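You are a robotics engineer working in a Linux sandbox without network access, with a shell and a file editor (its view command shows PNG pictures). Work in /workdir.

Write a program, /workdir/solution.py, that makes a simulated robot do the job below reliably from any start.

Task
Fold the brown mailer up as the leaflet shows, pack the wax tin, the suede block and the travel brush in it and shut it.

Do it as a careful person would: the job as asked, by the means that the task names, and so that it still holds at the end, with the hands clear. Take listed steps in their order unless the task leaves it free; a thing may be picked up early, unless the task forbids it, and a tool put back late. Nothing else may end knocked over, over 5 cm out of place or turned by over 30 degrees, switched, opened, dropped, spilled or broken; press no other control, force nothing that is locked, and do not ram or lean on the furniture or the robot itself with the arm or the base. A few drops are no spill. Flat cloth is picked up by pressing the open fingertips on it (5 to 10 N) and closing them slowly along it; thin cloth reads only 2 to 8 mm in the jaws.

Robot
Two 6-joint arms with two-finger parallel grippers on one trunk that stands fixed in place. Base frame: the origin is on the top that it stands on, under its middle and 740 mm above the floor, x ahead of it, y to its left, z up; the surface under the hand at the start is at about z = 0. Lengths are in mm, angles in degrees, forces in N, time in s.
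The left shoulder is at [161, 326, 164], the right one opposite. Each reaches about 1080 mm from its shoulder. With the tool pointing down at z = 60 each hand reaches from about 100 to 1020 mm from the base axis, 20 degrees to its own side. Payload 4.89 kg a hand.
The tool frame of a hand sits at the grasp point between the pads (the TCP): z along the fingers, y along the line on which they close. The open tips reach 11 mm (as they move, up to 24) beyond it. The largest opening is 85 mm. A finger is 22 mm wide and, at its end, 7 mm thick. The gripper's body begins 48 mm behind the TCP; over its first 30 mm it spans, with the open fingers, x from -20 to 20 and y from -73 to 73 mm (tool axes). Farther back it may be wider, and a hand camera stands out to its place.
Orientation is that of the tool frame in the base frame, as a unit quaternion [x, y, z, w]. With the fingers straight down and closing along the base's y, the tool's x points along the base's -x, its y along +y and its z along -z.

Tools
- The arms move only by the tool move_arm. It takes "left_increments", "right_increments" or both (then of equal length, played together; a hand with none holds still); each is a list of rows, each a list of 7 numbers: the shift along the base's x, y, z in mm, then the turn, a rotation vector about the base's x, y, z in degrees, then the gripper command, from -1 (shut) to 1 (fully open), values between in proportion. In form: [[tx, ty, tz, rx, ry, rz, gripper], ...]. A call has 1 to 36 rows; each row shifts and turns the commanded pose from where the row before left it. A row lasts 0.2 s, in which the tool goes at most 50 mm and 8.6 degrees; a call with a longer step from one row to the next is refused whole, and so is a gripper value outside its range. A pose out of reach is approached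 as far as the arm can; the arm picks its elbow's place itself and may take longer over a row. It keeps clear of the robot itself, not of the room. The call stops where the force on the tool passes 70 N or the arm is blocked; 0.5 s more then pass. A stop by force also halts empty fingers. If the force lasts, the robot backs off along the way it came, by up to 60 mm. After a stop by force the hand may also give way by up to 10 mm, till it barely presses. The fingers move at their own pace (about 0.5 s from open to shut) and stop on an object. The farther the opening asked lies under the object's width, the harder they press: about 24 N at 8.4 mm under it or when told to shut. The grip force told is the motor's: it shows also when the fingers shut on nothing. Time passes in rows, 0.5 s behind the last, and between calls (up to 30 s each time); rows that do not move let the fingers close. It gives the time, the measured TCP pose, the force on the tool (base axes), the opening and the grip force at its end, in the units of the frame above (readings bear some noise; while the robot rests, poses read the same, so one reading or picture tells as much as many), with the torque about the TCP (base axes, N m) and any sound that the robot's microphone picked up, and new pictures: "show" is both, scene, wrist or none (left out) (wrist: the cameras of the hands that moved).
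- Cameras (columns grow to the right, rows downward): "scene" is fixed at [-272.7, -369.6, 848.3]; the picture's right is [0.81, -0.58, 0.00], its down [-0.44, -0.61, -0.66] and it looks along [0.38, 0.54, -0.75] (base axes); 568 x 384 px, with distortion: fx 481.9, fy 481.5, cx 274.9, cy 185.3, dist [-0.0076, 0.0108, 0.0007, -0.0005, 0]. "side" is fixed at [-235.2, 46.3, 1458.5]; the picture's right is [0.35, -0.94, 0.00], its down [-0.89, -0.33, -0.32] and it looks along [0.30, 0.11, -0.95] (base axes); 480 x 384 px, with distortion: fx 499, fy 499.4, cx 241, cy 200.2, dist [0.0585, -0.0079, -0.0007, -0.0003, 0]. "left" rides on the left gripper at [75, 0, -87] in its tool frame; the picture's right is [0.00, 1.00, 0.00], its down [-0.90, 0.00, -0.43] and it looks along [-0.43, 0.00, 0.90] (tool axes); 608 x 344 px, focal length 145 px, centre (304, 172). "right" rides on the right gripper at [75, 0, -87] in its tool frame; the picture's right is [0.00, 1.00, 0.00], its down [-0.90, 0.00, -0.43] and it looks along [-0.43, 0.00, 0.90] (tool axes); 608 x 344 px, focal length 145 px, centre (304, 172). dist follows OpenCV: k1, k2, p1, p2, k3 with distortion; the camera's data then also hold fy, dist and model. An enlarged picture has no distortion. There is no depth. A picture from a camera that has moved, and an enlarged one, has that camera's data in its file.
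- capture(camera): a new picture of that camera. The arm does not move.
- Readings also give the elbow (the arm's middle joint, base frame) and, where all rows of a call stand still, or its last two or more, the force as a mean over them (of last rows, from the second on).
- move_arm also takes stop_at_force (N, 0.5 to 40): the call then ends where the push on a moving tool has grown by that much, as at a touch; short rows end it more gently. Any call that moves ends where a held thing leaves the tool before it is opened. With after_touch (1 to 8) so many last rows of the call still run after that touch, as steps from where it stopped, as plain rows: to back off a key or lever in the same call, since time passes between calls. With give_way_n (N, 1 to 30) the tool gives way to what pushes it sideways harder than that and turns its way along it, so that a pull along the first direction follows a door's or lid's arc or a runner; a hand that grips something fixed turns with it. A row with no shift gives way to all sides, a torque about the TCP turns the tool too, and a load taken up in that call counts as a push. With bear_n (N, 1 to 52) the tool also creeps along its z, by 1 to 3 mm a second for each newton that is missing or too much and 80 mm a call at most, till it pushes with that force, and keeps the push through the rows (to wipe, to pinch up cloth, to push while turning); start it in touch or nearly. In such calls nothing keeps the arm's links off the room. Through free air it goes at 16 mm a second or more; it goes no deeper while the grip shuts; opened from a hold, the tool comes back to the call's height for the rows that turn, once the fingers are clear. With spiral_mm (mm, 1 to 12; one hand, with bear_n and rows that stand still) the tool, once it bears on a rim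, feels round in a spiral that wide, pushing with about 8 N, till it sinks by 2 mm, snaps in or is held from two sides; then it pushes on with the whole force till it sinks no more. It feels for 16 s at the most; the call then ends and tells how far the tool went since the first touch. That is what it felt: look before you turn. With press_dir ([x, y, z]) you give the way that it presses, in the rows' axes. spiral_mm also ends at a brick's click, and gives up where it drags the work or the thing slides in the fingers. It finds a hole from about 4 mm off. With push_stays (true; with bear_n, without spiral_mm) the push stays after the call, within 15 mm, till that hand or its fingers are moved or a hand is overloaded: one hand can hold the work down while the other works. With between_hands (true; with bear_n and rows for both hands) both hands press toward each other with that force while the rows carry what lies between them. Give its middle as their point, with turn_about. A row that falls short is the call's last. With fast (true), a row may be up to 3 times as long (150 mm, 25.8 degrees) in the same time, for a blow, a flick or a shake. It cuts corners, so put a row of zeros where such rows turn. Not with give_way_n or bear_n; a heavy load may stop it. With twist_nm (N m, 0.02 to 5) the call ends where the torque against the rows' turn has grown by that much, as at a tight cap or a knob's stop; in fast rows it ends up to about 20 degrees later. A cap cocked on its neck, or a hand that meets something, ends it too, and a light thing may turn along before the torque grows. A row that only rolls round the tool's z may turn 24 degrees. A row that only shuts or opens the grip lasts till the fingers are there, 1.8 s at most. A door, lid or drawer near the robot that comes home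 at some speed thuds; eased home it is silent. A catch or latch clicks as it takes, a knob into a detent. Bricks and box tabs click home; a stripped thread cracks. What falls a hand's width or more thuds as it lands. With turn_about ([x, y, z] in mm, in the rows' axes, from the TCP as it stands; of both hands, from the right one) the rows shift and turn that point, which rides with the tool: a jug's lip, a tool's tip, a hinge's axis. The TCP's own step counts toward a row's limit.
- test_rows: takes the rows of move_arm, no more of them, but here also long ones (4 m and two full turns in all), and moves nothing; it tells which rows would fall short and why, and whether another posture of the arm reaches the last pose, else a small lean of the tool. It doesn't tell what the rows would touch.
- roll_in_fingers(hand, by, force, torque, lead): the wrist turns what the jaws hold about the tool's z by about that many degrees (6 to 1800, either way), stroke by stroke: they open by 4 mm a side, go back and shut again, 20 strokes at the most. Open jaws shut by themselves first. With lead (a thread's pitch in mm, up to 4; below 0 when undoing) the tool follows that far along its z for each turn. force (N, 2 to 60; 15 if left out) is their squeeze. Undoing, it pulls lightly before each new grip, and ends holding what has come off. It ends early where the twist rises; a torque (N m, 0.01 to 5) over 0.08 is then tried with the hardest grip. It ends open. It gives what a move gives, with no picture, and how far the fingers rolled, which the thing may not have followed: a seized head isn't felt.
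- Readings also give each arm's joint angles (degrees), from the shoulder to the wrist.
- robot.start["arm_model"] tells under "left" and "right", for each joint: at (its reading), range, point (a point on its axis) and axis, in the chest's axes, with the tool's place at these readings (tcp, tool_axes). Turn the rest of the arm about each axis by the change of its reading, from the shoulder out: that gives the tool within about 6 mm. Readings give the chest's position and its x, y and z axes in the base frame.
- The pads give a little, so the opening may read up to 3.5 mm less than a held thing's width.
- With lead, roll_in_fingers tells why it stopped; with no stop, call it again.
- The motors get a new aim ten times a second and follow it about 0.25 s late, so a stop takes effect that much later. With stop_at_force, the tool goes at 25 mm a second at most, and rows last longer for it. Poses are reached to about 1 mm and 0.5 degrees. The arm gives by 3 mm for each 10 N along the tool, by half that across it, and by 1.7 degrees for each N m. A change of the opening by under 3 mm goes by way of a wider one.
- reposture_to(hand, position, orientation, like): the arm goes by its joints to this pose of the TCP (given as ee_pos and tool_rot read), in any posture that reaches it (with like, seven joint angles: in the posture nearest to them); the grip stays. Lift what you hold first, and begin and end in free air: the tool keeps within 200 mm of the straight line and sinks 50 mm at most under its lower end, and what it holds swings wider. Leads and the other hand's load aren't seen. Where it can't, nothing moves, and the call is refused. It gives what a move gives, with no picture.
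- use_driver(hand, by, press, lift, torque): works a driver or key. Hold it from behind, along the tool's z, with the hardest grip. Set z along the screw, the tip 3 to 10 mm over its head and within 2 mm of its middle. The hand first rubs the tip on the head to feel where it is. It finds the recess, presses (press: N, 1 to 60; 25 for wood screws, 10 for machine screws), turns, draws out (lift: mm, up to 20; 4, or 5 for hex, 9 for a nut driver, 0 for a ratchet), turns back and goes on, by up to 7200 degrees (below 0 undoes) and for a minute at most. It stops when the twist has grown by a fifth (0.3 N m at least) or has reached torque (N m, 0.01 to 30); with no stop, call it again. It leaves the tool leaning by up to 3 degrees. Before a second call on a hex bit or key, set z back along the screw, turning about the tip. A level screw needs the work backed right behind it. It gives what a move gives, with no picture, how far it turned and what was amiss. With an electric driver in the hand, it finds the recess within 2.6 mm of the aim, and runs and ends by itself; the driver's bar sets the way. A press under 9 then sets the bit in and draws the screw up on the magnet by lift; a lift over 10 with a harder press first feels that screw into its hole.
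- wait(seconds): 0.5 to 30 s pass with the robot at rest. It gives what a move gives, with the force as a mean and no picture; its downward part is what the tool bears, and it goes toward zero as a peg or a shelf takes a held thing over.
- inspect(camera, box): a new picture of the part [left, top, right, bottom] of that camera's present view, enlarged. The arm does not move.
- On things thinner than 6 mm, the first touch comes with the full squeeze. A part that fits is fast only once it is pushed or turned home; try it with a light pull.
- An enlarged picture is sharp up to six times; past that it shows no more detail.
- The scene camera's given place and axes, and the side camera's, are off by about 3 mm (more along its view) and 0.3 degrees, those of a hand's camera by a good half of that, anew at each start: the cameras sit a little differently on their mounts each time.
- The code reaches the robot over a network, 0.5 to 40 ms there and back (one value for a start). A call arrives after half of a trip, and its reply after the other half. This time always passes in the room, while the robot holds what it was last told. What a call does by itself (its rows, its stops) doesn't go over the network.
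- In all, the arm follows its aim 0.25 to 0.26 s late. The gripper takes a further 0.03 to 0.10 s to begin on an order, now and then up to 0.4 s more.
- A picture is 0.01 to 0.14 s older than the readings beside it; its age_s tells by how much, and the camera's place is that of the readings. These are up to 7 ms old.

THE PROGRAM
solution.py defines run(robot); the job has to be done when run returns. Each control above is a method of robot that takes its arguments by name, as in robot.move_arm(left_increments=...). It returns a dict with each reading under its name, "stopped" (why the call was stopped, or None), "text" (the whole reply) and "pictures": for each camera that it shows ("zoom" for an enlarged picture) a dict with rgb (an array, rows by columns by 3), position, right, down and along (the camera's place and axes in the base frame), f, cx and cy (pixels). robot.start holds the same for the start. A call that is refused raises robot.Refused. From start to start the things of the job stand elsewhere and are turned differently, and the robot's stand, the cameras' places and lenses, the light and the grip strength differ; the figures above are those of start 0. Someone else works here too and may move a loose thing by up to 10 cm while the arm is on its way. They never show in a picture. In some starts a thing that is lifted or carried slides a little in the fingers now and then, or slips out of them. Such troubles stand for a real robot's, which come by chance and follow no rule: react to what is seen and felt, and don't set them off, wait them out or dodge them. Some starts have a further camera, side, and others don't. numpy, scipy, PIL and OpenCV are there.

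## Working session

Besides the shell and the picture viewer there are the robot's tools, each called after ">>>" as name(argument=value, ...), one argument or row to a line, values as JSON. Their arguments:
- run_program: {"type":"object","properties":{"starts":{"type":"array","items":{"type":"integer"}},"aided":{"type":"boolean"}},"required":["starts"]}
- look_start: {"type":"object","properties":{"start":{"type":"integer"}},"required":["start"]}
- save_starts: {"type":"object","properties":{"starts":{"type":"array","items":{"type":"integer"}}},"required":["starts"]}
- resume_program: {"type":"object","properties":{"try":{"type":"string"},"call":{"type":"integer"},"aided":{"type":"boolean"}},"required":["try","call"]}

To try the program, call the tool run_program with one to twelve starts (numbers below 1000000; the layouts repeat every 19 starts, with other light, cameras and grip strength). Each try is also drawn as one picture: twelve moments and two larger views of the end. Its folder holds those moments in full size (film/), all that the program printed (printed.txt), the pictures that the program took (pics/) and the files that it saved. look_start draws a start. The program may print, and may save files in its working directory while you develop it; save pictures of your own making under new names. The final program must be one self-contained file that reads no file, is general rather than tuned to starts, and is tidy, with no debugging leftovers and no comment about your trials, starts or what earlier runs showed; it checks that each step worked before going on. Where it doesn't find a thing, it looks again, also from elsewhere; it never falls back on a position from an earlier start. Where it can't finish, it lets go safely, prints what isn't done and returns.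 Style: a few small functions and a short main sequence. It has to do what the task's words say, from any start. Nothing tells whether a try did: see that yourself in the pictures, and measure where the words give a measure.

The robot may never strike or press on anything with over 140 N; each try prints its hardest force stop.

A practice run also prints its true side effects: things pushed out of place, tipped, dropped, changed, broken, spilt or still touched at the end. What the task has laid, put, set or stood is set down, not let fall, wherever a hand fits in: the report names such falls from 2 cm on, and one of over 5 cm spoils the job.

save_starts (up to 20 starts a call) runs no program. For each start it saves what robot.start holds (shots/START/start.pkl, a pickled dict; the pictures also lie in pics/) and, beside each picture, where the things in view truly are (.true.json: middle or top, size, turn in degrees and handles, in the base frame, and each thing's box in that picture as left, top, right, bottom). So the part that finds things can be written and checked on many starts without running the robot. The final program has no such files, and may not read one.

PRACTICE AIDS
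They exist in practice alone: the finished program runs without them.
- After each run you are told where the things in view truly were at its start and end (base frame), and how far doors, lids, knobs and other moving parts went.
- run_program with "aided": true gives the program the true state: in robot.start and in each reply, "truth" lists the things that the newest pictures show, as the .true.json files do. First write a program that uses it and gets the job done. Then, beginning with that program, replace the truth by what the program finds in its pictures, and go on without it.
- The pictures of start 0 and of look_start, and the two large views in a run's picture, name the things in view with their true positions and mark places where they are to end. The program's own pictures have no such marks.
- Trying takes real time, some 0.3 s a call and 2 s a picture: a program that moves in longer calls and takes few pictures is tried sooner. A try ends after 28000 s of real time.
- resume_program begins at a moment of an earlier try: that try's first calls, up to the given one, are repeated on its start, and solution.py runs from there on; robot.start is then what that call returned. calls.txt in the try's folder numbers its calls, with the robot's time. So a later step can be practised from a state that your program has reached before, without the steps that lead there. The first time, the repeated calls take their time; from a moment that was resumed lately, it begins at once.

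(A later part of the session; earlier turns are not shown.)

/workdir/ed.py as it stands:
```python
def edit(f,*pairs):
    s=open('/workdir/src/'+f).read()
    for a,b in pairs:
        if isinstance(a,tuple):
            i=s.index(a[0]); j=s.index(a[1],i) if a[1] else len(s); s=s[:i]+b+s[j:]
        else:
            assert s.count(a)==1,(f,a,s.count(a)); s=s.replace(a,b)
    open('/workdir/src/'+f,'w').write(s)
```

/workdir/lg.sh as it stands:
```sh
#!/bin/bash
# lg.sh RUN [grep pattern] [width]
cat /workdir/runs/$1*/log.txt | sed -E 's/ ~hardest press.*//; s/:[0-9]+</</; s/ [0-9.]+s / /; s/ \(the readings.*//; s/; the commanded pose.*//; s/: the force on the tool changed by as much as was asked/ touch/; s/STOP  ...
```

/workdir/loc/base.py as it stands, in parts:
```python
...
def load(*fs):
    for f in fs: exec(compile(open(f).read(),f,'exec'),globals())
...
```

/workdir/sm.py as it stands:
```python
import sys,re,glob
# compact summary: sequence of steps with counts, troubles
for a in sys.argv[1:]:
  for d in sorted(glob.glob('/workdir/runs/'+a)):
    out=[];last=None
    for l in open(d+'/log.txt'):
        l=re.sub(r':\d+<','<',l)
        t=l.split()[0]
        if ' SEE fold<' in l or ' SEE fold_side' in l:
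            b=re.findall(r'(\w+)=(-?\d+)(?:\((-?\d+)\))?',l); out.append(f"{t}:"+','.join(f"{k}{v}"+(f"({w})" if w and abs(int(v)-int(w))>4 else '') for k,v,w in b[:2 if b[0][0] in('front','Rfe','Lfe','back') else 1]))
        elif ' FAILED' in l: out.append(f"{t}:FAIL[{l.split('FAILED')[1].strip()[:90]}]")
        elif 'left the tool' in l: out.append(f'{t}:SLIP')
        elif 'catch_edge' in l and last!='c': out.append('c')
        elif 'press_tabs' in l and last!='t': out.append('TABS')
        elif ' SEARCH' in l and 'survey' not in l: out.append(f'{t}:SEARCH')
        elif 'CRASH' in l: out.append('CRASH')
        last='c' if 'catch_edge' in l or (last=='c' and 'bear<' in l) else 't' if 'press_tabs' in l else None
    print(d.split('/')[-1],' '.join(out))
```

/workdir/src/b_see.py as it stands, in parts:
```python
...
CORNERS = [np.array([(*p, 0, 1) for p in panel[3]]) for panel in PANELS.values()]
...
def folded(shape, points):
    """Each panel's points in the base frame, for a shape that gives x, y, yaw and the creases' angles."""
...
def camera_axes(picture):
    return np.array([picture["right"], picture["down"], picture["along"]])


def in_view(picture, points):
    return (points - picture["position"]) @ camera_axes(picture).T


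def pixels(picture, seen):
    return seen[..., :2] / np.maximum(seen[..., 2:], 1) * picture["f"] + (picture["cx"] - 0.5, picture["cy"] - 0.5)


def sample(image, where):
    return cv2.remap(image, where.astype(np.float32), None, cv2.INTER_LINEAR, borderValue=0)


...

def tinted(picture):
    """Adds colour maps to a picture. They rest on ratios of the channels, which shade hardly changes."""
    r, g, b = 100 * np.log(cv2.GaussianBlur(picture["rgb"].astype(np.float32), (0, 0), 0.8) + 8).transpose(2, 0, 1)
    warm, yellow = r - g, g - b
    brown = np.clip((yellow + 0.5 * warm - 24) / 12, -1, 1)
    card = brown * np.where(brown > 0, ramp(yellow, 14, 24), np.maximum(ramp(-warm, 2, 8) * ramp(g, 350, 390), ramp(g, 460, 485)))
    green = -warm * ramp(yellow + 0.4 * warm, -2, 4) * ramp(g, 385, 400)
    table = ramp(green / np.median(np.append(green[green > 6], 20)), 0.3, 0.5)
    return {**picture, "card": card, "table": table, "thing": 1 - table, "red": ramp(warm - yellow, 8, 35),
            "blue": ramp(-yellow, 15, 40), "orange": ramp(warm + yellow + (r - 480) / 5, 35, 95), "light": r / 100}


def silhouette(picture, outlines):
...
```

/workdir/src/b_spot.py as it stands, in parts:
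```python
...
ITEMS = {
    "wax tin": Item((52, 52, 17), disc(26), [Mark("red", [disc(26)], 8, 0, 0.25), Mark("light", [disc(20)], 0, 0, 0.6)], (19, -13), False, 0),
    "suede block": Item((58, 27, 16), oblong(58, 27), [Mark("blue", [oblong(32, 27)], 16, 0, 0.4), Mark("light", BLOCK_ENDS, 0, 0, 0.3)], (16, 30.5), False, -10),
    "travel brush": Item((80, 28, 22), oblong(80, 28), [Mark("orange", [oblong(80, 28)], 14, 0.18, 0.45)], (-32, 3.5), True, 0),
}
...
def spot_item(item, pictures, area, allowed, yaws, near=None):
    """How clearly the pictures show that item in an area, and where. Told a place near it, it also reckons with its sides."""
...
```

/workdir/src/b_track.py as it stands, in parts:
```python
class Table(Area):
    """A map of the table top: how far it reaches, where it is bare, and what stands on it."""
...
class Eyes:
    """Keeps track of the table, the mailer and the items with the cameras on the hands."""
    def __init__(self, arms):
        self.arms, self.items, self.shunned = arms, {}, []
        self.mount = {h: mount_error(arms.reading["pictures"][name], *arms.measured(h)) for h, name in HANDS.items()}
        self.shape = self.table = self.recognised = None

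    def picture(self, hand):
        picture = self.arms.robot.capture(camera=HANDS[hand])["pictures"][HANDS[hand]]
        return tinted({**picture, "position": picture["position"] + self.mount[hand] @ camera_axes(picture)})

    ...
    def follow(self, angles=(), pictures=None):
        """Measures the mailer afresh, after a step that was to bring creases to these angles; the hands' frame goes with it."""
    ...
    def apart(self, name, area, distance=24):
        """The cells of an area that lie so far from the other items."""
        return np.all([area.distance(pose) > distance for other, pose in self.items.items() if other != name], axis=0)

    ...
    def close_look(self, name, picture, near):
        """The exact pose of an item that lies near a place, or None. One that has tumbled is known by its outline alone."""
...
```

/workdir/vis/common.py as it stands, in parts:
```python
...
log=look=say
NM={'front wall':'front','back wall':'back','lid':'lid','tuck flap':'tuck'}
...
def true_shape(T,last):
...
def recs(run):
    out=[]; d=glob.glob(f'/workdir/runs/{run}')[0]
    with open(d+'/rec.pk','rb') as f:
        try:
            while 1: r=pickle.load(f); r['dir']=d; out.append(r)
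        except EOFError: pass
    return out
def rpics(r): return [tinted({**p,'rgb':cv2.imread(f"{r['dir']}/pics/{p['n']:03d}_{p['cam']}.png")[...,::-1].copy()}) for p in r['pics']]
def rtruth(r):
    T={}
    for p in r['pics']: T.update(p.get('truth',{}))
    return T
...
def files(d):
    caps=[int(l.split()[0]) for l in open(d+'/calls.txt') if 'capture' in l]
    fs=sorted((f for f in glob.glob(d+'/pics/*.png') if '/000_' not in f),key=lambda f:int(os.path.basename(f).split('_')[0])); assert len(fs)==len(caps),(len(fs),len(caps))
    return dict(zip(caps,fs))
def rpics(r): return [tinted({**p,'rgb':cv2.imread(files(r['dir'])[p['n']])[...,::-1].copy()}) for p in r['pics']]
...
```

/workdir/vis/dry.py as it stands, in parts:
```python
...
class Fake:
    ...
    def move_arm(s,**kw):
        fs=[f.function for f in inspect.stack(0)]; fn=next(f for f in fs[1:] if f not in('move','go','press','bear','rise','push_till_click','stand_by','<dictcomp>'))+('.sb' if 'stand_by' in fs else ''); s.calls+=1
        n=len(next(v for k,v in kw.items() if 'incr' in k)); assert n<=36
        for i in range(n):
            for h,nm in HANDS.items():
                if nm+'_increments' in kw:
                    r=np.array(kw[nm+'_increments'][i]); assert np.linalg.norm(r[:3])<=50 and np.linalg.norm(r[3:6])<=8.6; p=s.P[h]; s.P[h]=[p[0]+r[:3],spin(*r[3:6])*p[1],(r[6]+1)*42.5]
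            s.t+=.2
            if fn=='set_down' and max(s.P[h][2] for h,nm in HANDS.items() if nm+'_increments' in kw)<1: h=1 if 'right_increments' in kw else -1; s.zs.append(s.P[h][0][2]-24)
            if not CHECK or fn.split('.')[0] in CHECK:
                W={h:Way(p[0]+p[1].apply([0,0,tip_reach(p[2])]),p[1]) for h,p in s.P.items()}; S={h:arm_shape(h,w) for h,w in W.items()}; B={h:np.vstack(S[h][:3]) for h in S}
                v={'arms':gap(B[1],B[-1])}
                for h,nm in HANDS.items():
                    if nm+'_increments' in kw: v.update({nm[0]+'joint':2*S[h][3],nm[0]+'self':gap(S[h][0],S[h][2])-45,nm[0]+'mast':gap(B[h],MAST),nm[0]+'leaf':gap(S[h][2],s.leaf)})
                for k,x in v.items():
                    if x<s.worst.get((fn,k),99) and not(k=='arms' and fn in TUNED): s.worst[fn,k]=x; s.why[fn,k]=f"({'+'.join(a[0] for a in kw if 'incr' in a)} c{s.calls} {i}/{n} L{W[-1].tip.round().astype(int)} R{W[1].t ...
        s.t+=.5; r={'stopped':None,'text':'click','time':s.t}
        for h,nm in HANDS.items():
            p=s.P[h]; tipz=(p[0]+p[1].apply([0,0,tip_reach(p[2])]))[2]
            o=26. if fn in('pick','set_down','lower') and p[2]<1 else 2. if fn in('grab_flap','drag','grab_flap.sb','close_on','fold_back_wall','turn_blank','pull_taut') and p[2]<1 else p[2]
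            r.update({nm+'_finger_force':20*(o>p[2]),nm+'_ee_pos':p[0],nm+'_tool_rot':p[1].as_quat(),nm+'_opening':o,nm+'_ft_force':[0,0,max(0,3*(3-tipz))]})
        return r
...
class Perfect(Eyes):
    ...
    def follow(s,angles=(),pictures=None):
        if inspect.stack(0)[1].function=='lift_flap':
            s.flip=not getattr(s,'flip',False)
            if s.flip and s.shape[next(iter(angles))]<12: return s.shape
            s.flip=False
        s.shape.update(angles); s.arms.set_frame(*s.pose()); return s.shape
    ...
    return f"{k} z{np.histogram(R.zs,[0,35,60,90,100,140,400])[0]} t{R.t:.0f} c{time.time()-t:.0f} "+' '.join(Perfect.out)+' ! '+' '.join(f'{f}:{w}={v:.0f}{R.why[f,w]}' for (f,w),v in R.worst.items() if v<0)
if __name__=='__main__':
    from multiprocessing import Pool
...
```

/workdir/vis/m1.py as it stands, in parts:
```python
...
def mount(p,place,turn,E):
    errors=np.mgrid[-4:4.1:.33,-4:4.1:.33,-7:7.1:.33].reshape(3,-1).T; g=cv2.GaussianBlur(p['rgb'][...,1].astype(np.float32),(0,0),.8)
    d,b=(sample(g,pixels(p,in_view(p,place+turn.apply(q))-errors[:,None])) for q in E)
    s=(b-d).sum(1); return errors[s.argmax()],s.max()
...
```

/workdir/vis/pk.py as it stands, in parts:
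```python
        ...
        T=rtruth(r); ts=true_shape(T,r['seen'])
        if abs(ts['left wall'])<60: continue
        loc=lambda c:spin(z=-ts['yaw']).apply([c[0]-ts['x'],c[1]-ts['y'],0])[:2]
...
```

View /workdir/v.png

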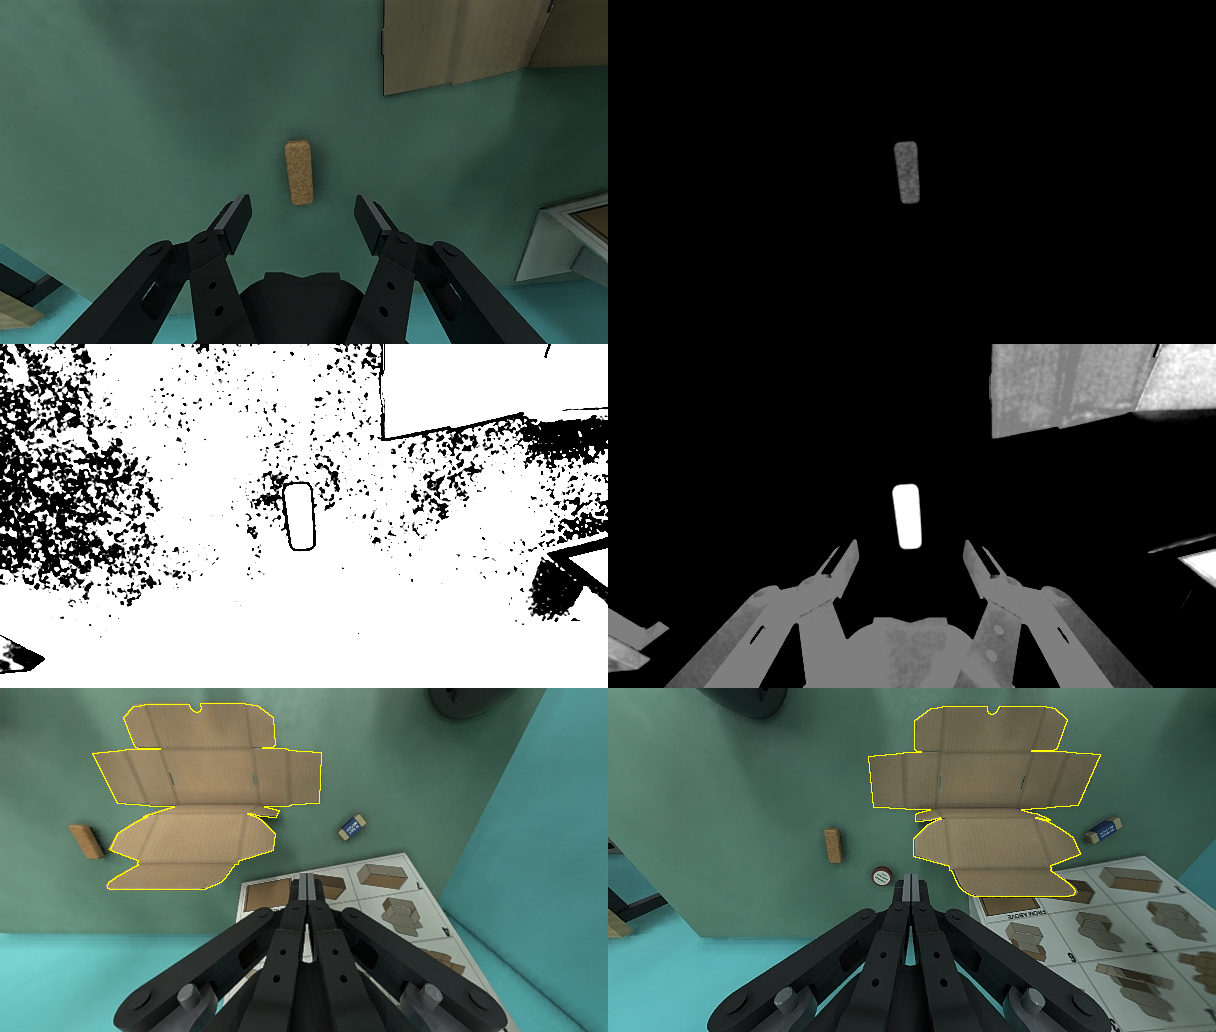

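```bash
cd /workdir/vis && cat > col.py <<'EOF'
from common import *
from multiprocessing import Pool
def logc(p):
    r,g,b=100*np.log(cv2.GaussianBlur(p['rgb'].astype(np.float32),(0,0),.8)+8).transpose(2,0,1); return np.dstack([r-g,g-b,g])
def one(d):
    out=[]
    for r in recs(d):
        if r['kind']!='follow' or not('fold<' in re.sub(r':\d+','',r['who']) or 'lift_flap' in r['who'] or 'set_down' in r['who']): continue
        ts=true_shape(rtruth(r),r['seen'])
        for p in rpics(r):
            c=logc(p); m=silhouette(p,folded(ts,CORNERS)); card=cv2.erode(m,np.ones((7,7)))>0; card&=(c[...,2]>385)&(c[...,0]>0)
            tb=silhouette(p,[np.array([(0,-400,0),(270 if int(d.split('start')[1])%19 in(11,14,15,16) else 400,-400,0),(270 if int(d.split('start')[1])%19 in(11,14,15,16) else 400,250,0),(0,250,0)],float)])>0
            tb&=(cv2.dilate(m,np.ones((9,9)))==0)&(c[...,2]>385)&(c[...,0]<-8)
            if card.sum()<1500 or tb.sum()<1500: continue
            out.append((d[4:].replace('start',''),p['cam'][0],p['n'],*np.median(c[card],0),*np.median(c[tb],0),*np.median(c[310:340,270:340].reshape(-1,3),0)))
    return out
if __name__=='__main__':
    ds=[d.split('/')[-1] for d in sorted(glob.glob('/workdir/runs/03[678]*')+glob.glob('/workdir/runs/040*'))]
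    R=sum(Pool(2).map(one,ds),[]); pickle.dump(R,open('/tmp/col.pk','wb'))
    for k in sorted({r[:2] for r in R}):
        a=np.array([r[3:] for r in R if r[:2]==k]); f=lambda v:' '.join(f'{x:.0f}' for x in v)
        print(*k,'card',f(np.median(a[:,:3],0)),'±',f(a[:,:2].std(0)),'tab',f(np.median(a[:,3:6],0)),'±',f(a[:,3:5].std(0)),'d',f(np.median(a[:,:2]-a[:,3:5],0)),'±',f((a[:,:2]-a[:,3:5]).std(0)),'grip',f(np.median(a[:,6:],0)))
EOF
python3 col.py > /tmp/col.txt; awk '$2=="r" || $1==141' /tmp/col.txt; python3 - <<'EOF'
import pickle,numpy as np
np.set_printoptions(precision=1,suppress=True,linewidth=200)
a=np.array([r[3:] for r in pickle.load(open('/tmp/col.pk','rb'))]); print(len(a)); print(np.percentile(a,[0,1,10,50,90,99,100],axis=0)); print(np.percentile(a[:,:3]-a[:,3:6],[0,1,10,50,90,99,100],axis=0).T)
EOF
```

```text
104 r card 19 27 479 ± 4 4 tab -17 14 519 ± 3 1 d 36 12 ± 5 4 grip -1 4 351
111 r card 15 26 477 ± 5 10 tab -23 15 487 ± 1 0 d 38 11 ± 6 10 grip -15 5 295
113 r card 23 29 454 ± 4 3 tab -17 17 484 ± 2 1 d 39 14 ± 4 3 grip 0 5 319
114 r card 21 32 437 ± 4 2 tab -18 19 463 ± 1 0 d 39 13 ± 3 3 grip 2 9 311
115 r card 22 32 455 ± 4 3 tab -16 20 500 ± 2 1 d 38 13 ± 4 4 grip 1 10 327
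117 r card 17 32 462 ± 4 3 tab -20 19 499 ± 2 1 d 37 15 ± 4 3 grip -5 8 321
118 r card 16 31 463 ± 2 2 tab -23 18 501 ± 2 1 d 39 14 ± 3 2 grip -4 7 338
120 r card 20 30 444 ± 4 2 tab -20 18 482 ± 2 1 d 38 13 ± 4 3 grip -1 5 342
121 r card 19 34 458 ± 6 10 tab -17 22 485 ± 1 1 d 36 12 ± 6 10 grip 5 9 358
124 r card 21 28 454 ± 4 3 tab -18 16 486 ± 2 1 d 38 13 ± 4 3 grip -1 6 333
125 r card 18 32 467 ± 2 3 tab -20 19 499 ± 2 1 d 38 13 ± 3 3 grip -11 10 325
126 r card 24 35 449 ± 4 3 tab -17 22 481 ± 2 1 d 40 14 ± 4 2 grip 3 10 328
127 r card 16 27 467 ± 3 2 tab -24 15 493 ± 2 0 d 39 13 ± 2 2 grip -5 3 344
129 r card 18 26 437 ± 5 7 tab -22 13 481 ± 1 0 d 39 13 ± 5 7 grip -11 2 296
131 r card 19 27 465 ± 3 1 tab -21 14 487 ± 2 1 d 38 12 ± 3 1 grip -4 4 320
132 r card 17 31 446 ± 4 2 tab -22 18 479 ± 2 1 d 39 13 ± 4 3 grip -3 7 327
135 r card 25 33 447 ± 4 3 tab -14 21 480 ± 2 1 d 39 13 ± 4 3 grip 6 10 326
138 r card 17 26 449 ± 3 2 tab -23 14 464 ± 2 2 d 40 12 ± 4 2 grip -6 3 312
14 r card 18 31 424 ± 4 4 tab -21 19 475 ± 1 0 d 39 13 ± 4 4 grip -12 8 282
141 l card 12 27 460 ± 1 1 tab -26 15 476 ± 2 1 d 39 12 ± 2 1 grip -8 5 335
141 r card 5 24 451 ± 1 1 tab -33 12 474 ± 2 1 d 38 12 ± 2 2 grip -16 3 311
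142 r card 25 37 442 ± 3 3 tab -13 25 478 ± 2 1 d 38 13 ± 3 3 grip 3 17 300
145 r card 19 28 446 ± 4 2 tab -20 15 484 ± 2 1 d 38 13 ± 4 2 grip -3 4 321
147 r card 19 29 458 ± 4 5 tab -19 16 495 ± 1 1 d 38 13 ± 4 5 grip -10 5 324
149 r card 15 29 479 ± 0 0 tab -23 18 491 ± 0 0 d 38 11 ± 0 0 grip -14 7 285
16 r card 18 28 497 ± 0 0 tab -18 15 521 ± 0 0 d 35 12 ± 0 0 grip -13 8 313
18 r card 19 29 470 ± 4 2 tab -21 17 499 ± 2 1 d 39 13 ± 4 2 grip -4 5 339
2 r card 21 31 450 ± 4 3 tab -18 18 485 ± 3 1 d 38 13 ± 4 3 grip 0 8 329
36 r card 20 30 449 ± 4 2 tab -20 18 478 ± 2 1 d 39 13 ± 4 2 grip -2 5 318
5 r card 15 26 453 ± 2 2 tab -24 13 483 ± 2 1 d 38 13 ± 3 2 grip -6 3 318
8 r card 19 29 458 ± 3 2 tab -21 17 487 ± 2 1 d 39 12 ± 3 3 grip -2 7 328
9 r card 22 30 469 ± 3 3 tab -16 18 487 ± 1 0 d 39 13 ± 3 4 grip 2 6 329
1541
[[  0.6   0.6 398.3 -35.2   8.  440.2 -44.2  -3.7 254.7]
 [  3.3  11.3 411.7 -30.5  11.1 450.6 -40.3   0.3 269.3]
 [ 13.5  25.7 430.  -24.2  13.2 467.2 -14.8   3.  287.3]
 [ 19.4  30.2 458.9 -19.3  17.  485.9  -2.5   7.8 325.8]
 [ 24.   35.4 490.  -14.3  20.8 507.6   5.7  13.8 355.9]
 [ 28.6  38.8 514.9 -10.5  24.7 527.   11.4  18.6 383.3]
 [ 32.1  42.5 530.7  -9.   26.1 551.1  16.7  23.8 397.5]]
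[[ 21.   25.5  33.7  38.7  42.3  44.6  47.3]
 [-13.3  -9.   11.   12.6  17.   20.1  21.2]
 [-99.1 -85.5 -59.3 -24.9   0.4  27.5  44.5]]
```

```bash
cd /workdir/vis && ls -t | head -30; cat > col2.py <<'EOF'
from common import *
from multiprocessing import Pool
def cast(rgb):
    r,g,b=100*np.log(cv2.GaussianBlur(rgb.astype(np.float32),(0,0),.8)+8).transpose(2,0,1); warm,yellow=r-g,g-b
    green=(warm<-5)&(yellow>4)&(g>400)
    return np.median(warm[green]),np.median(yellow[green]),green.mean()
def one(d):
    o=[]
    for cam in('left','right'):
        fs=sorted(glob.glob(d+f'/pics/*_{cam}.png')); a=np.array([cast(cv2.imread(f)[::2,::2,::-1]) for f in fs[1::2]]); m=np.median(a,0); e=np.abs(a[:,:2]-m[:2]).max(1)
        o+=[(round(x,1),f[14:],(y-m)[:2].round(0),round(y[2],2)) for x,f,y in zip(e,fs[1::2],a)]
    return o
if __name__=='__main__':
    R=sum(Pool(2).map(one,sorted(glob.glob('/workdir/runs/03[78]*')+glob.glob('/workdir/runs/040*'))),[])
    print(len(R),np.percentile([r[0] for r in R],[50,90,99]),min(r[3] for r in R))
    for r in sorted(R,key=lambda r:-r[0])[:10]: print(*r)
EOF
python3 col2.py
```

```text
col.py
t6.py
t5.py
dry.py
t4.py
t3.py
t2.py
t1.py
ear.py
sl.py
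pk.py
far.py
p16.py
pg.py
v7.py
g9.py
v6.py
tb.py
st.py
v5.py
v4.py
tr.py
v3.py
s4.py
common.py
v2.py
ws.py
r2.py
r1.py
s3.py
1155 [1.3 4.6 9.4] 0.04
24.1 038_start125/pics/086_left.png [-24. -13.] 0.22
23.1 038_start125/pics/071_left.png [-23. -11.] 0.32
22.0 040_start147/pics/066_left.png [-22.  -9.] 0.35
21.1 040_start147/pics/080_left.png [-21. -10.] 0.19
19.2 038_start125/pics/384_right.png [-19. -12.] 0.28
11.2 038_start125/pics/120_right.png [ -7. -11.] 0.22
11.1 040_start132/pics/208_right.png [11. -4.] 0.13
10.2 040_start141/pics/290_right.png [10. -4.] 0.16
9.9 040_start145/pics/180_left.png [10. -2.] 0.21
9.6 038_start125/pics/028_left.png [ -4. -10.] 0.25
```

```bash
cd /workdir && python3 - <<'EOF'
from ed import edit
edit('b_see.py',(("def tinted(","    brown ="),'''def tints(picture):
    """How warm, how yellow and how bright each pixel is. The first two are ratios of the channels, which shade hardly changes."""
    r, g, b = 100 * np.log(cv2.GaussianBlur(picture["rgb"].astype(np.float32), (0, 0), 0.8) + 8).transpose(2, 0, 1)
    return np.dstack([r - g, g - b, g])


def colour_cast(picture):
    """How far a camera's tints are off, judged by the green table top between the arms."""
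    top = sample(tints(picture), pixels(picture, in_view(picture, np.mgrid[0:260:5, -340:340:5, :1][..., 0].T)))
    return np.float32([*np.median(top[(top[..., 0] < -4) & (top[..., 2] > 410)], axis=0)[:2] - TABLE_TINT, 0])


def tinted(picture, cast):
    """Adds colour maps to a picture."""
    warm, yellow, g = (tints(picture) - cast).transpose(2, 0, 1)
'''),("(r - 480) / 5","(g + warm - 480) / 5"),('"light": r / 100','"light": (g + warm) / 100'),("def tints(","TABLE_TINT = (-19, 17)\n\n\ndef tints("))
edit('b_track.py',("""        return tinted({**picture, "position": picture["position"] + self.mount[hand] @ camera_axes(picture)})""",
"""        if hand not in self.cast:
            self.cast[hand] = colour_cast(picture)
        return tinted({**picture, "position": picture["position"] + self.mount[hand] @ camera_axes(picture)}, self.cast[hand])"""),
("self.arms, self.items, self.shunned = arms, {}, []","self.arms, self.items, self.shunned, self.cast = arms, {}, [], {}"))
EOF
cat >> vis/common.py <<'EOF'
def load(d,p): return {**p,'rgb':cv2.imread(files(d)[p['n']])[...,::-1].copy()}
@functools.lru_cache(None)
def cast_of(d,cam):
    return colour_cast(load(d,next(p for p in recs(d.split('/')[-1])[0]['pics'] if p['cam']==cam)))
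WB=True
def rpics(r): return [tinted(load(r['dir'],p),cast_of(r['dir'],p['cam'])*WB) for p in r['pics']]
EOF
cd vis; cat > col3.py <<'EOF'
from common import *
import common
from multiprocessing import Pool
R=pickle.load(open('/tmp/col.pk','rb'))
def one(d):
    k=d[4:].replace('start',''); E=[]; S=[]
    for cam in('left','right'):
        a=np.array([r[6:8] for r in R if r[:2]==(k,cam[0])]); E.append(cast_of('/workdir/runs/'+d,cam)[:2]+TABLE_TINT-np.median(a,0))
    seen=set()
    for r in recs(d):
        if r['kind']!='close': continue
        t=r['pics'][0]['truth'].get(r['name']); key=(r['name'],tuple(np.round(np.array(t['centre'])/20))) if t else None
        if not t or t.get('tilt',0)>20 or key in seen: continue
        seen.add(key); o=[]
        for wb in(0,1):
            common.WB=wb; e=Eyes.__new__(Eyes); e.items=r['items']; sc=[]; si=spot_item
            common.spot_item=lambda *a:(lambda x:(sc.append(x[0]),x)[1])(si(*a))
            q=e.close_look(r['name'],rpics(r)[0],r['near']); common.spot_item=si
            o+=[sc[1],99 if q is None else np.linalg.norm(q[:2]-t['centre'][:2])]
        S.append((r['name'],d,r['pics'][0]['n'],*o))
    return E,S
if __name__=='__main__':
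    out=Pool(2).map(one,[d.split('/')[-1] for d in sorted(glob.glob('/workdir/runs/03[78]*')+glob.glob('/workdir/runs/040*'))])
    E=np.vstack([o[0] for o in out]); print('cast err',E.mean(0),E.std(0),np.abs(E).max(0)); S=sum((o[1] for o in out),[])
    for n in ITEMS:
        a=np.array([s[3:] for s in S if s[0]==n]); print(n,len(a),'score',np.percentile(a[:,0],[0,5,50]).round(2).tolist(),np.percentile(a[:,2],[0,5,50]).round(2).tolist(),'err',np.percentile(a[:,1],[50,95,100]),np.percentile(a[:,3],[50,95,100]))
    for s in S:
        if s[5]<.55 or s[6]>5: print(s[:3],np.round(s[3:],2).tolist())
EOF
time python3 col3.py
```

```text
cast err [ 1.1 -0.3] [0.7 0.4] [2.7 1.2]
wax tin 80 score [0.56, 0.69, 0.89] [0.52, 0.71, 0.89] err [1.8 5.  6.6] [1.8 4.5 7.6]
suede block 70 score [0.29, 0.89, 1.16] [0.44, 0.89, 1.15] err [ 1.5  3.7 99. ] [1.5 3.7 6.4]
travel brush 74 score [0.14, 0.49, 0.76] [0.44, 0.54, 0.76] err [ 1.6  3.8 99. ] [1.8 3.6 5. ]
('suede block', '037_start115', 9) [1.21, 6.8, 1.22, 6.4]
('suede block', '037_start120', 198) [0.29, 99.0, 0.44, 4.74]
('travel brush', '037_start120', 236) [0.48, 2.52, 0.44, 2.52]
('travel brush', '038_start125', 9) [0.89, 4.03, 0.76, 5.02]
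('travel brush', '038_start125', 303) [0.54, 0.95, 0.54, 1.44]
('travel brush', '038_start126', 234) [0.51, 1.09, 0.51, 1.09]
('wax tin', '040_start132', 227) [0.76, 6.56, 0.78, 6.56]
('wax tin', '040_start135', 203) [0.93, 6.24, 0.9, 7.56]
('travel brush', '040_start135', 236) [0.52, 0.5, 0.54, 0.5]
('travel brush', '040_start142', 27) [1.05, 1.0, 0.52, 3.24]
('wax tin', '040_start145', 220) [0.56, 3.1, 0.52, 3.1]
real	0m58.802s
user	1m47.594s
sys	0m2.456s
```

```bash
cd /workdir && sed -i 's/TABLE_TINT = (-19, 17)/TABLE_TINT = (-18, 17)/' src/b_see.py && cd vis && cat > reg.py <<'EOF'
from common import *
import common
from multiprocessing import Pool
class A:
    def set_frame(s,*a): pass
def one(d):
    out=[]; S=[]; R=recs(d)
    r=R[0]; ps=rpics(r); e=Eyes.__new__(Eyes); e.items={}; e.table=Table(ps,r['seen']); T=rtruth(r)
    for n in ITEMS:
        sc,q=spot_item(ITEMS[n],ps,e.table,e.table.top&~e.table.tall&e.apart(n,e.table),range(0,180,10)); e.items[n]=q
        S.append((n,d,sc,np.linalg.norm(q[:2]-T[n]['centre'][:2]) if n in T else -1))
    for r in R:
        if r['kind']!='follow' or not r['angles']: continue
        T=rtruth(r); ts=true_shape(T,r['seen']); known={NM[n[13:]] for n,t in T.items() if 'now' in t}
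        e.arms=A(); e.shape=dict(r['before']); new=e.follow(r['angles'],rpics(r))
        err=lambda s:max([abs(s[k]-ts[k]) for k in r['angles'] if k in known and k in('front','back','lid','tuck','left wall','right wall','left inner','right inner','left wing','right wing')]+[0])
        out.append((d,r['pics'][0]['n'],re.sub(r':\d+','',r['who']),err(r['seen']),err(new),{k:(round(r['seen'][k]),round(new[k]),round(ts[k]) if k in known else None) for k in r['angles'] if k in known and abs(new[k]-ts[k])>10}))
    return out,S
if __name__=='__main__':
    out=Pool(2).map(one,[d.split('/')[-1] for p in sys.argv[1:] for d in sorted(glob.glob('/workdir/runs/'+p))],1)
    O=sum((o[0] for o in out),[]); S=sum((o[1] for o in out),[]); a=np.array([o[3:5] for o in O]); print(len(a),np.percentile(a,[50,90,97],axis=0).T,(a>12).sum(0))
    for o in O:
        if o[4]>12: print(o[0][4:],o[1],o[2][:12],f'{o[3]:.0f}>{o[4]:.0f}',o[5])
    for n in ITEMS: a=np.array([s[2:] for s in S if s[0]==n]); print(n,np.percentile(a[:,0],[0,10,50]).round(2).tolist(),a[:,1].max())
EOF
time python3 reg.py '037*' '038*' '040*' | cut -c1-200
```

```text
685 [[ 0.9  5.1 20.8]
 [ 0.8  4.1 17.4]] [30 27]
start104 160 lift_flap<li 17>17 {'right inner': (23, 23, 6)}
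start104 205 fold_side<fo 23>23 {'left inner': (44, 44, 68)}
start104 228 fold_side<fo 23>23 {'left inner': (93, 93, 70)}
start104 230 fold<fold_tr 22>22 {'left inner': (92, 92, 70)}
start104 252 fold_side<fo 21>21 {'left inner': (93, 92, 72)}
start104 254 fold<fold_tr 20>20 {'left inner': (92, 92, 72)}
start104 260 fold<fold_tr 8>14 {'left inner': (80, 85, 72)}
start115 106 fold_ears<fo 5>12 {'back': (74, 81, 69)}
start121 180 fold<fold_tr 49>49 {'right wall': (0, 0, 49), 'right rim': (0, 0, 22), 'right inner': (23, 23, 70)}
start121 196 fold<fold_tr 49>49 {'right wall': (0, 0, 49), 'right rim': (0, 0, 22), 'right inner': (23, 23, 70)}
start121 212 fold<fold_tr 47>47 {'right rim': (0, 0, 22), 'right inner': (23, 23, 70)}
start131 73 fold<fold_tr 53>54 {'back': (74, 74, 42), 'lid': (-20, -20, 34), 'left back ear': (-11, -11, 0), 'right back ear': (-28, -28, 0)}
start131 79 fold<fold_tr 64>63 {'back': (80, 79, 42), 'lid': (-30, -29, 34), 'tuck': (36, 35, 6), 'left back ear': (-19, -21, 0), 'right back ear': (-18, -18, 0)}
start131 133 fold_ear<fol 19>17 {'back': (52, 51, 34)}
start131 155 fold_ear<fol 18>18 {'back': (49, 48, 30)}
start131 178 fold_ear<fol 18>18 {'back': (49, 48, 31)}
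start131 76 fold<fold_tr 57>67 {'back': (71, 74, 37), 'lid': (-24, -34, 33), 'right back ear': (-27, -36, 0)}
start131 82 look_over<fo 61>60 {'lid': (-27, -27, 33), 'tuck': (35, 35, 6), 'left back ear': (-15, -17, 0), 'right back ear': (-18, -18, 0)}
start131 116 fold_ear<fol 14>14 {'back': (45, 45, 31)}
start131 138 fold_ear<fol 17>17 {'back': (45, 45, 28)}
start131 160 fold_ear<fol 18>17 {'back': (44, 44, 26)}
start132 201 look_over<fo 46>46 {'left rim': (73, 74, 48), 'left inner': (94, 94, 48)}
start141 238 look_over<fo 94>93 {'right wall': (93, 19, 0), 'right rim': (85, 84, 1), 'right inner': (94, 93, 0)}
start141 270 fold_side<fo 24>24 {'left rim': (85, 81, 35), 'left inner': (94, 94, 70)}
start141 272 fold<fold_tr 24>24 {'left rim': (85, 85, 35), 'left inner': (94, 94, 70)}
start141 278 look_over<fo 23>23 {'left inner': (93, 93, 70)}
start142 194 look_over<fo 3>21 {'left inner': (3, -21, 0)}
wax tin [0.29, 0.43, 0.49] 11.40175425099138
suede block [0.25, 0.39, 0.5] 11.661903789690601
travel brush [0.33, 0.4, 0.55] 7.280109889280518
real	4m8.492s
user	7m50.161s
sys	0m3.789s
```

```bash
cd /workdir && python3 sm.py '040_start1[134][25789]' | cut -c1-600; ./lg.sh 040_start132 '.' 170 | grep -B5 -A22 -m1 FAILED | cut -c1-150; ./lg.sh 040_start142 '.' 170 | grep -B5 -A1 -m1 look_over | cut -c1-150
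```

```text
040_start117 c 141:back82,lid-37 c 174:front87,Lfe-12 212:Rfe90,Rbe90 246:Lfe90,Lbe90 266:front88,back83 c 306:Rw98(90) c 346:Lw97 478:back84,lid-5 500:back85,lid-6 519:back89,lid37 539:tuck63 569:lid86 589:lid90
040_start132 c 120:back81,lid-35 c 153:front89,Lfe-12 190:Rfe90,Rbe90 224:Lfe90,Lbe90 244:front88,back81 c 276:SLIP 286:Rw83 TABS 298:Rw90 c 332:FAIL[roll_side<fold_side stopped in row 3 (left hand): the force on the tool passed its limit a] 370:Lw89 468:SLIP 477:SEARCH 516:SLIP 524:SEARCH 574:back85,lid-9 597:back85,lid-7 616:back86,lid39 636:tuck63 666:lid86 690:lid87
040_start135 c 155:back80,lid-38 c 188:front91,Lfe-14 226:Rfe90(96),Rbe90 259:Lfe90,Lbe90 279:front88,back82 c 319:Rw87 c 357:Lw84 497:back84,lid-9 520:back84,lid-7 538:back87,lid41 558:tuck62 588:lid83 608:lid88
040_start138 c 166:back83,lid-39 c 200:front88,Lfe-12 239:front95(77),Rfe90 273:Lfe90,Lbe90 293:front90,back83 c 334:Rw97 c 374:Lw98 474:back84,lid-9 497:back85,lid-7 515:back86,lid40 536:tuck69 566:lid86 586:lid90
040_start142 c 153:back80,lid-35 c 186:front91,Lfe-13 225:Rfe90(95),Rbe90 258:Lfe90,Lbe90 278:front87,back83 c 318:Rw85 352:Lw2 352:Lw4 c 401:Lw87 434:FAIL[pick<transfer out of reach] 445:FAIL[pick<transfer out of reach] 452:FAIL[pick<transfer out of reach] 458:FAIL[pick<transfer out of reach] 462:FAIL[pick<transfer out of reach] 466:FAIL[pick<transfer out of reach] 471:FAIL[pick<transfer out of reach] 475:FAIL[pick<transfer out of reach] 479:FAIL[pick<transfer out of reach] 483:FAIL[pick<transfer out of reach]
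040_start145 c 163:back82,lid-37 c c 205:front93,Lfe-18 243:Rfe90,Rbe90 277:Lfe90,Lbe90 297:front90,back83 c 335:Rw91 c 373:Lw90 514:back86,lid-13 536:back85,lid-11 554:back90,lid38 575:tuck61 604:lid88 624:lid89
040_start147 c c 196:back81,lid-38 220:front88,Lfe-12 257:Rfe90,Rbe90 290:Lfe90,Lbe90 311:front88,back83 c 349:Rw91 c 389:Lw97 545:back84,lid-6 568:back87,lid-7 586:back87,lid41 607:tuck61 636:lid92 661:lid90
040_start149 96:FAIL[slide_blank<turn_blank stopped in row 7 (right hand): the force on the tool passed its lim] 103:FAIL[slide_blank<turn_blank stopped in row 8 (right hand): the force on the tool passed its lim] 110:FAIL[slide_blank<turn_blank stopped in row 7 (right hand): the force on the tool passed its lim] 116:FAIL[slide_blank<turn_blank stopped in row 6 (right hand): the force on the tool passed its lim] 123:FAIL[slide_blank<turn_blank stopped in row 7 (right hand): the force on the tool passed its lim] 130:FAIL[slide_blank<turn_blank stopped in row 6 (right hand): the force on the too
323   c189 press<hold_floor R[43 0 10]
324   c190 press<hold_floor R[41 1 4] e[-0.6 0.5 7.8] rF[6 -3 25]
325   c191 roll_side<fold_side L[-229 27 6] rF[5 -4 27]
331   c192 roll_side<fold_side L[-79 31 38] e[3.9 1.9 13.8] lF[7 12 36] o35.4 rF[7 0 24]
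332   c193 roll_side<fold_side L[-78 31 39] e[5. 1.6 27.8] lF[1 0 6] o35.4 rF[-3 0 3] STOP row 3 (left hand): the force on the tool passed its limit a
332 FAILED roll_side<fold_side stopped in row 3 (left hand): the force on the tool passed its limit at 75 N
333   c194 let_go<fold L[-78 30 39] e[-0.3 -0.9 38.7] lF[2 1 3] o35.4 STOP row 2 (left hand) touch
339   c195 let_go<fold L[-79 29 42] lF[1 -3 5] o52.6
340   c196 let_go<fold L[-80 1 76] o49.0
342   c197 let_go<fold L[-79 1 130] o47.4
343   c198 let_go<fold R[51 1 48]
344   c199 let_go<fold R[52 1 130]
348   c200 overview<look_over L[-179 76 216] R[143 66 216]
348 SEE look_over<fold p201 [251 -11 -87] 411/535 err[-1.  -0.7  0.1] Lw=47 Lr=73(48) Li=94(48)
351   c203 roll_side<fold_side L[-233 27 86]
352   c204 hold_floor<roll_side L[-233 27 85] R[153 62 215]
355   c205 hold_floor<roll_side R[61 0 85]
356   c206 press<hold_floor R[43 1 9]
358   c207 press<hold_floor R[42 0 4] e[-0.2 0.1 7.9] rF[3 -4 23]
359   c208 roll_side<fold_side L[-229 28 7] rF[2 -4 23]
365   c209 roll_side<fold_side L[-83 28 26] lF[1 -3 4] o6.2 rF[1 -1 23]
366   c210 roll_side<fold_side L[-83 29 15] e[0.4 0.3 4.4] lF[2 -1 9] o6.2 rF[1 -1 23]
367   c211 push_till_click<roll_side L[-83 29 14] e[0.7 -0.3 8. ] lF[-2 -3 21] o6.2 rF[0 -1 24] ~heard: click
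370   c212 roll_side<fold_side L[-130 -1 131] o20.1 rF[3 0 23]
370 SEE fold<fold_tray p213 [252 -12 -87] 247/271 err[-0.3 -0.6  0.3] Lw=89 Lr=85(88) Li=94
372   c215 pack<run L[-131 -1 131] o20.1 R[42 -1 129]
378   c216 stand_by<pick L[-257 102 280]
385   c217 pick<transfer R[194 -9 189]
352 SEE fold_side<fold p186 [246 -15 -85] 229/244 err[-0.4 -2.  -0.2] Lw=2 Lr=18 Li=-18
352 SEE fold<fold_tray p188 [246 -15 -85] 234/250 err[-0.5 -2.  -0.1] Lw=4 Lr=1 Li=-4
354   c190 let_go<fold L[-130 2 128] o19.8 rF[1 -5 25]
355   c191 let_go<fold R[55 0 39]
357   c192 let_go<fold R[53 1 132]
362   c193 overview<look_over L[-169 89 214] R[152 64 217] e[0.7 2.4 2. ]
362 SEE look_over<fold p194 [247 -17 -85] 283/373 err[ 1.  -0.8 -0.1] Lw=6 Lr=-9 Li=3(-0)
```

```bash
cd /workdir && for r in 038_start111 037_start111 036_start16; do ./lg.sh $r 'slide_blank|SEE Eyes|SEE survey' 140; done;  ./lg.sh 040_start149 'SEE|slide_blank' 110 | tail -14; grep -h -o "[a-z_]*finger_force.*" runs/040_start149/calls.txt | head -2; head -c 600 runs/040_start149/calls.txt
```

```text
7 SEE survey<run p2 [39 -173 107] 323/492 err[ 3.1 -0.7 -0.1]
105   c47 stand_by<slide_blank L[317 -414 280]
113   c48 slide_blank<turn_blank R[12 -88 90]
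116   c49 slide_blank<turn_blank R[24 -30 8]
120   c50 slide_blank<turn_blank R[58 -133 93] e[-2. 1.6 1.7]
120 SEE slide_blank<turn_blank p51 [97 -139 107] 152/205 err[0.1 2.1 0.6]
6 SEE survey<run p2 [39 -173 107] 321/491 err[ 3.1 -0.7 -0.1]
104   c47 stand_by<slide_blank L[316 -415 281] e[-2.9 -2.1 0.7]
112   c48 slide_blank<turn_blank R[-7 -84 89]
114   c49 slide_blank<turn_blank R[1 -30 10] e[0.6 -0. 2.9]
115   c50 slide_blank<turn_blank R[0 -30 10] e[-34.5 104.1 -81.2] ~right hand out of reach, approached as far as the arm can: row 1 (row 1: 
115 FAILED slide_blank<turn_blank out of reach
120   c56 slide_blank<turn_blank R[-1 -28 9]
124   c57 slide_blank<turn_blank R[36 -135 94]
124 SEE slide_blank<turn_blank p58 [102 -144 108] 197/228 err[-1.2  1.6  0.5]
6 SEE survey<run p2 [38 -174 106] 271/498 err[ 2.   1.  -0.4]
123 FAILED slide_blank<turn_blank stopped in row 7 (right hand): the force on the tool passed its limit at 70 
126 SEE fetch_blank<fold_back_wall p75 [66 -162 106] 185/227 err[ 0.6 -2.5  0.2] front=7(0)
128   c77 slide_blank<turn_blank R[23 -30 9]
130   c78 slide_blank<turn_blank R[31 -40 2] e[-34.5 92.7 -89.7] STOP row 6 (right hand): the force on the too
130 FAILED slide_blank<turn_blank stopped in row 6 (right hand): the force on the tool passed its limit at 70 
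132 SEE fetch_blank<fold_back_wall p82 [68 -159 106] 190/234 err[ 0.7 -2.2  0.2] front=7(0)
134   c84 slide_blank<turn_blank R[24 -32 10] e[-0.7 -2.4 2.6]
136   c85 slide_blank<turn_blank R[30 -36 2] e[-35.3 96. -89.7] rF[-1 -1 2] STOP row 7 (right hand): the force
136 FAILED slide_blank<turn_blank stopped in row 7 (right hand): the force on the tool passed its limit at 70 
139 SEE fetch_blank<fold_back_wall p89 [72 -156 106] 191/231 err[ 0.6 -1.9  0.2] front=7(0)
141   c91 slide_blank<turn_blank R[25 -27 8]
143   c92 slide_blank<turn_blank R[35 -58 2] e[-29.2 74.5 -89.5] rF[0 0 4] STOP row 8 (right hand): the force 
143 FAILED slide_blank<turn_blank stopped in row 8 (right hand): the force on the tool passed its limit at 70 
146 SEE fetch_blank<fold_back_wall p96 [83 -150 106] 201/244 err[ 1.  -2.4  0.2] front=8(0)
1 3.5 s move_arm
2 3.6 s capture
3 3.6 s capture
4 5.6 s move_arm
5 5.6 s capture
6 5.7 s capture
7 11.8 s move_arm
8 16.3 s move_arm
9 16.3 s capture
10 17.7 s move_arm
11 20.8 s move_arm
12 25.8 s move_arm
13 26.5 s move_arm
14 28.2 s move_arm
15 29.9 s move_arm
16 29.9 s capture
17 30.0 s capture
18 36.3 s move_arm
19 40.2 s move_arm
20 40.2 s capture
21 41.6 s move_arm
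22 45.0 s move_arm
23 52.9 s move_arm
24 53.7 s move_arm
25 55.2 s move_arm
26 57.2 s move_arm
27 57.2 s capture
28 57.4 s capture
29 65.1 s move_arm
30 68.3 s move_arm
31 68.3 s capture
32 69.8 s move_arm
33 72.8 s move_arm
```

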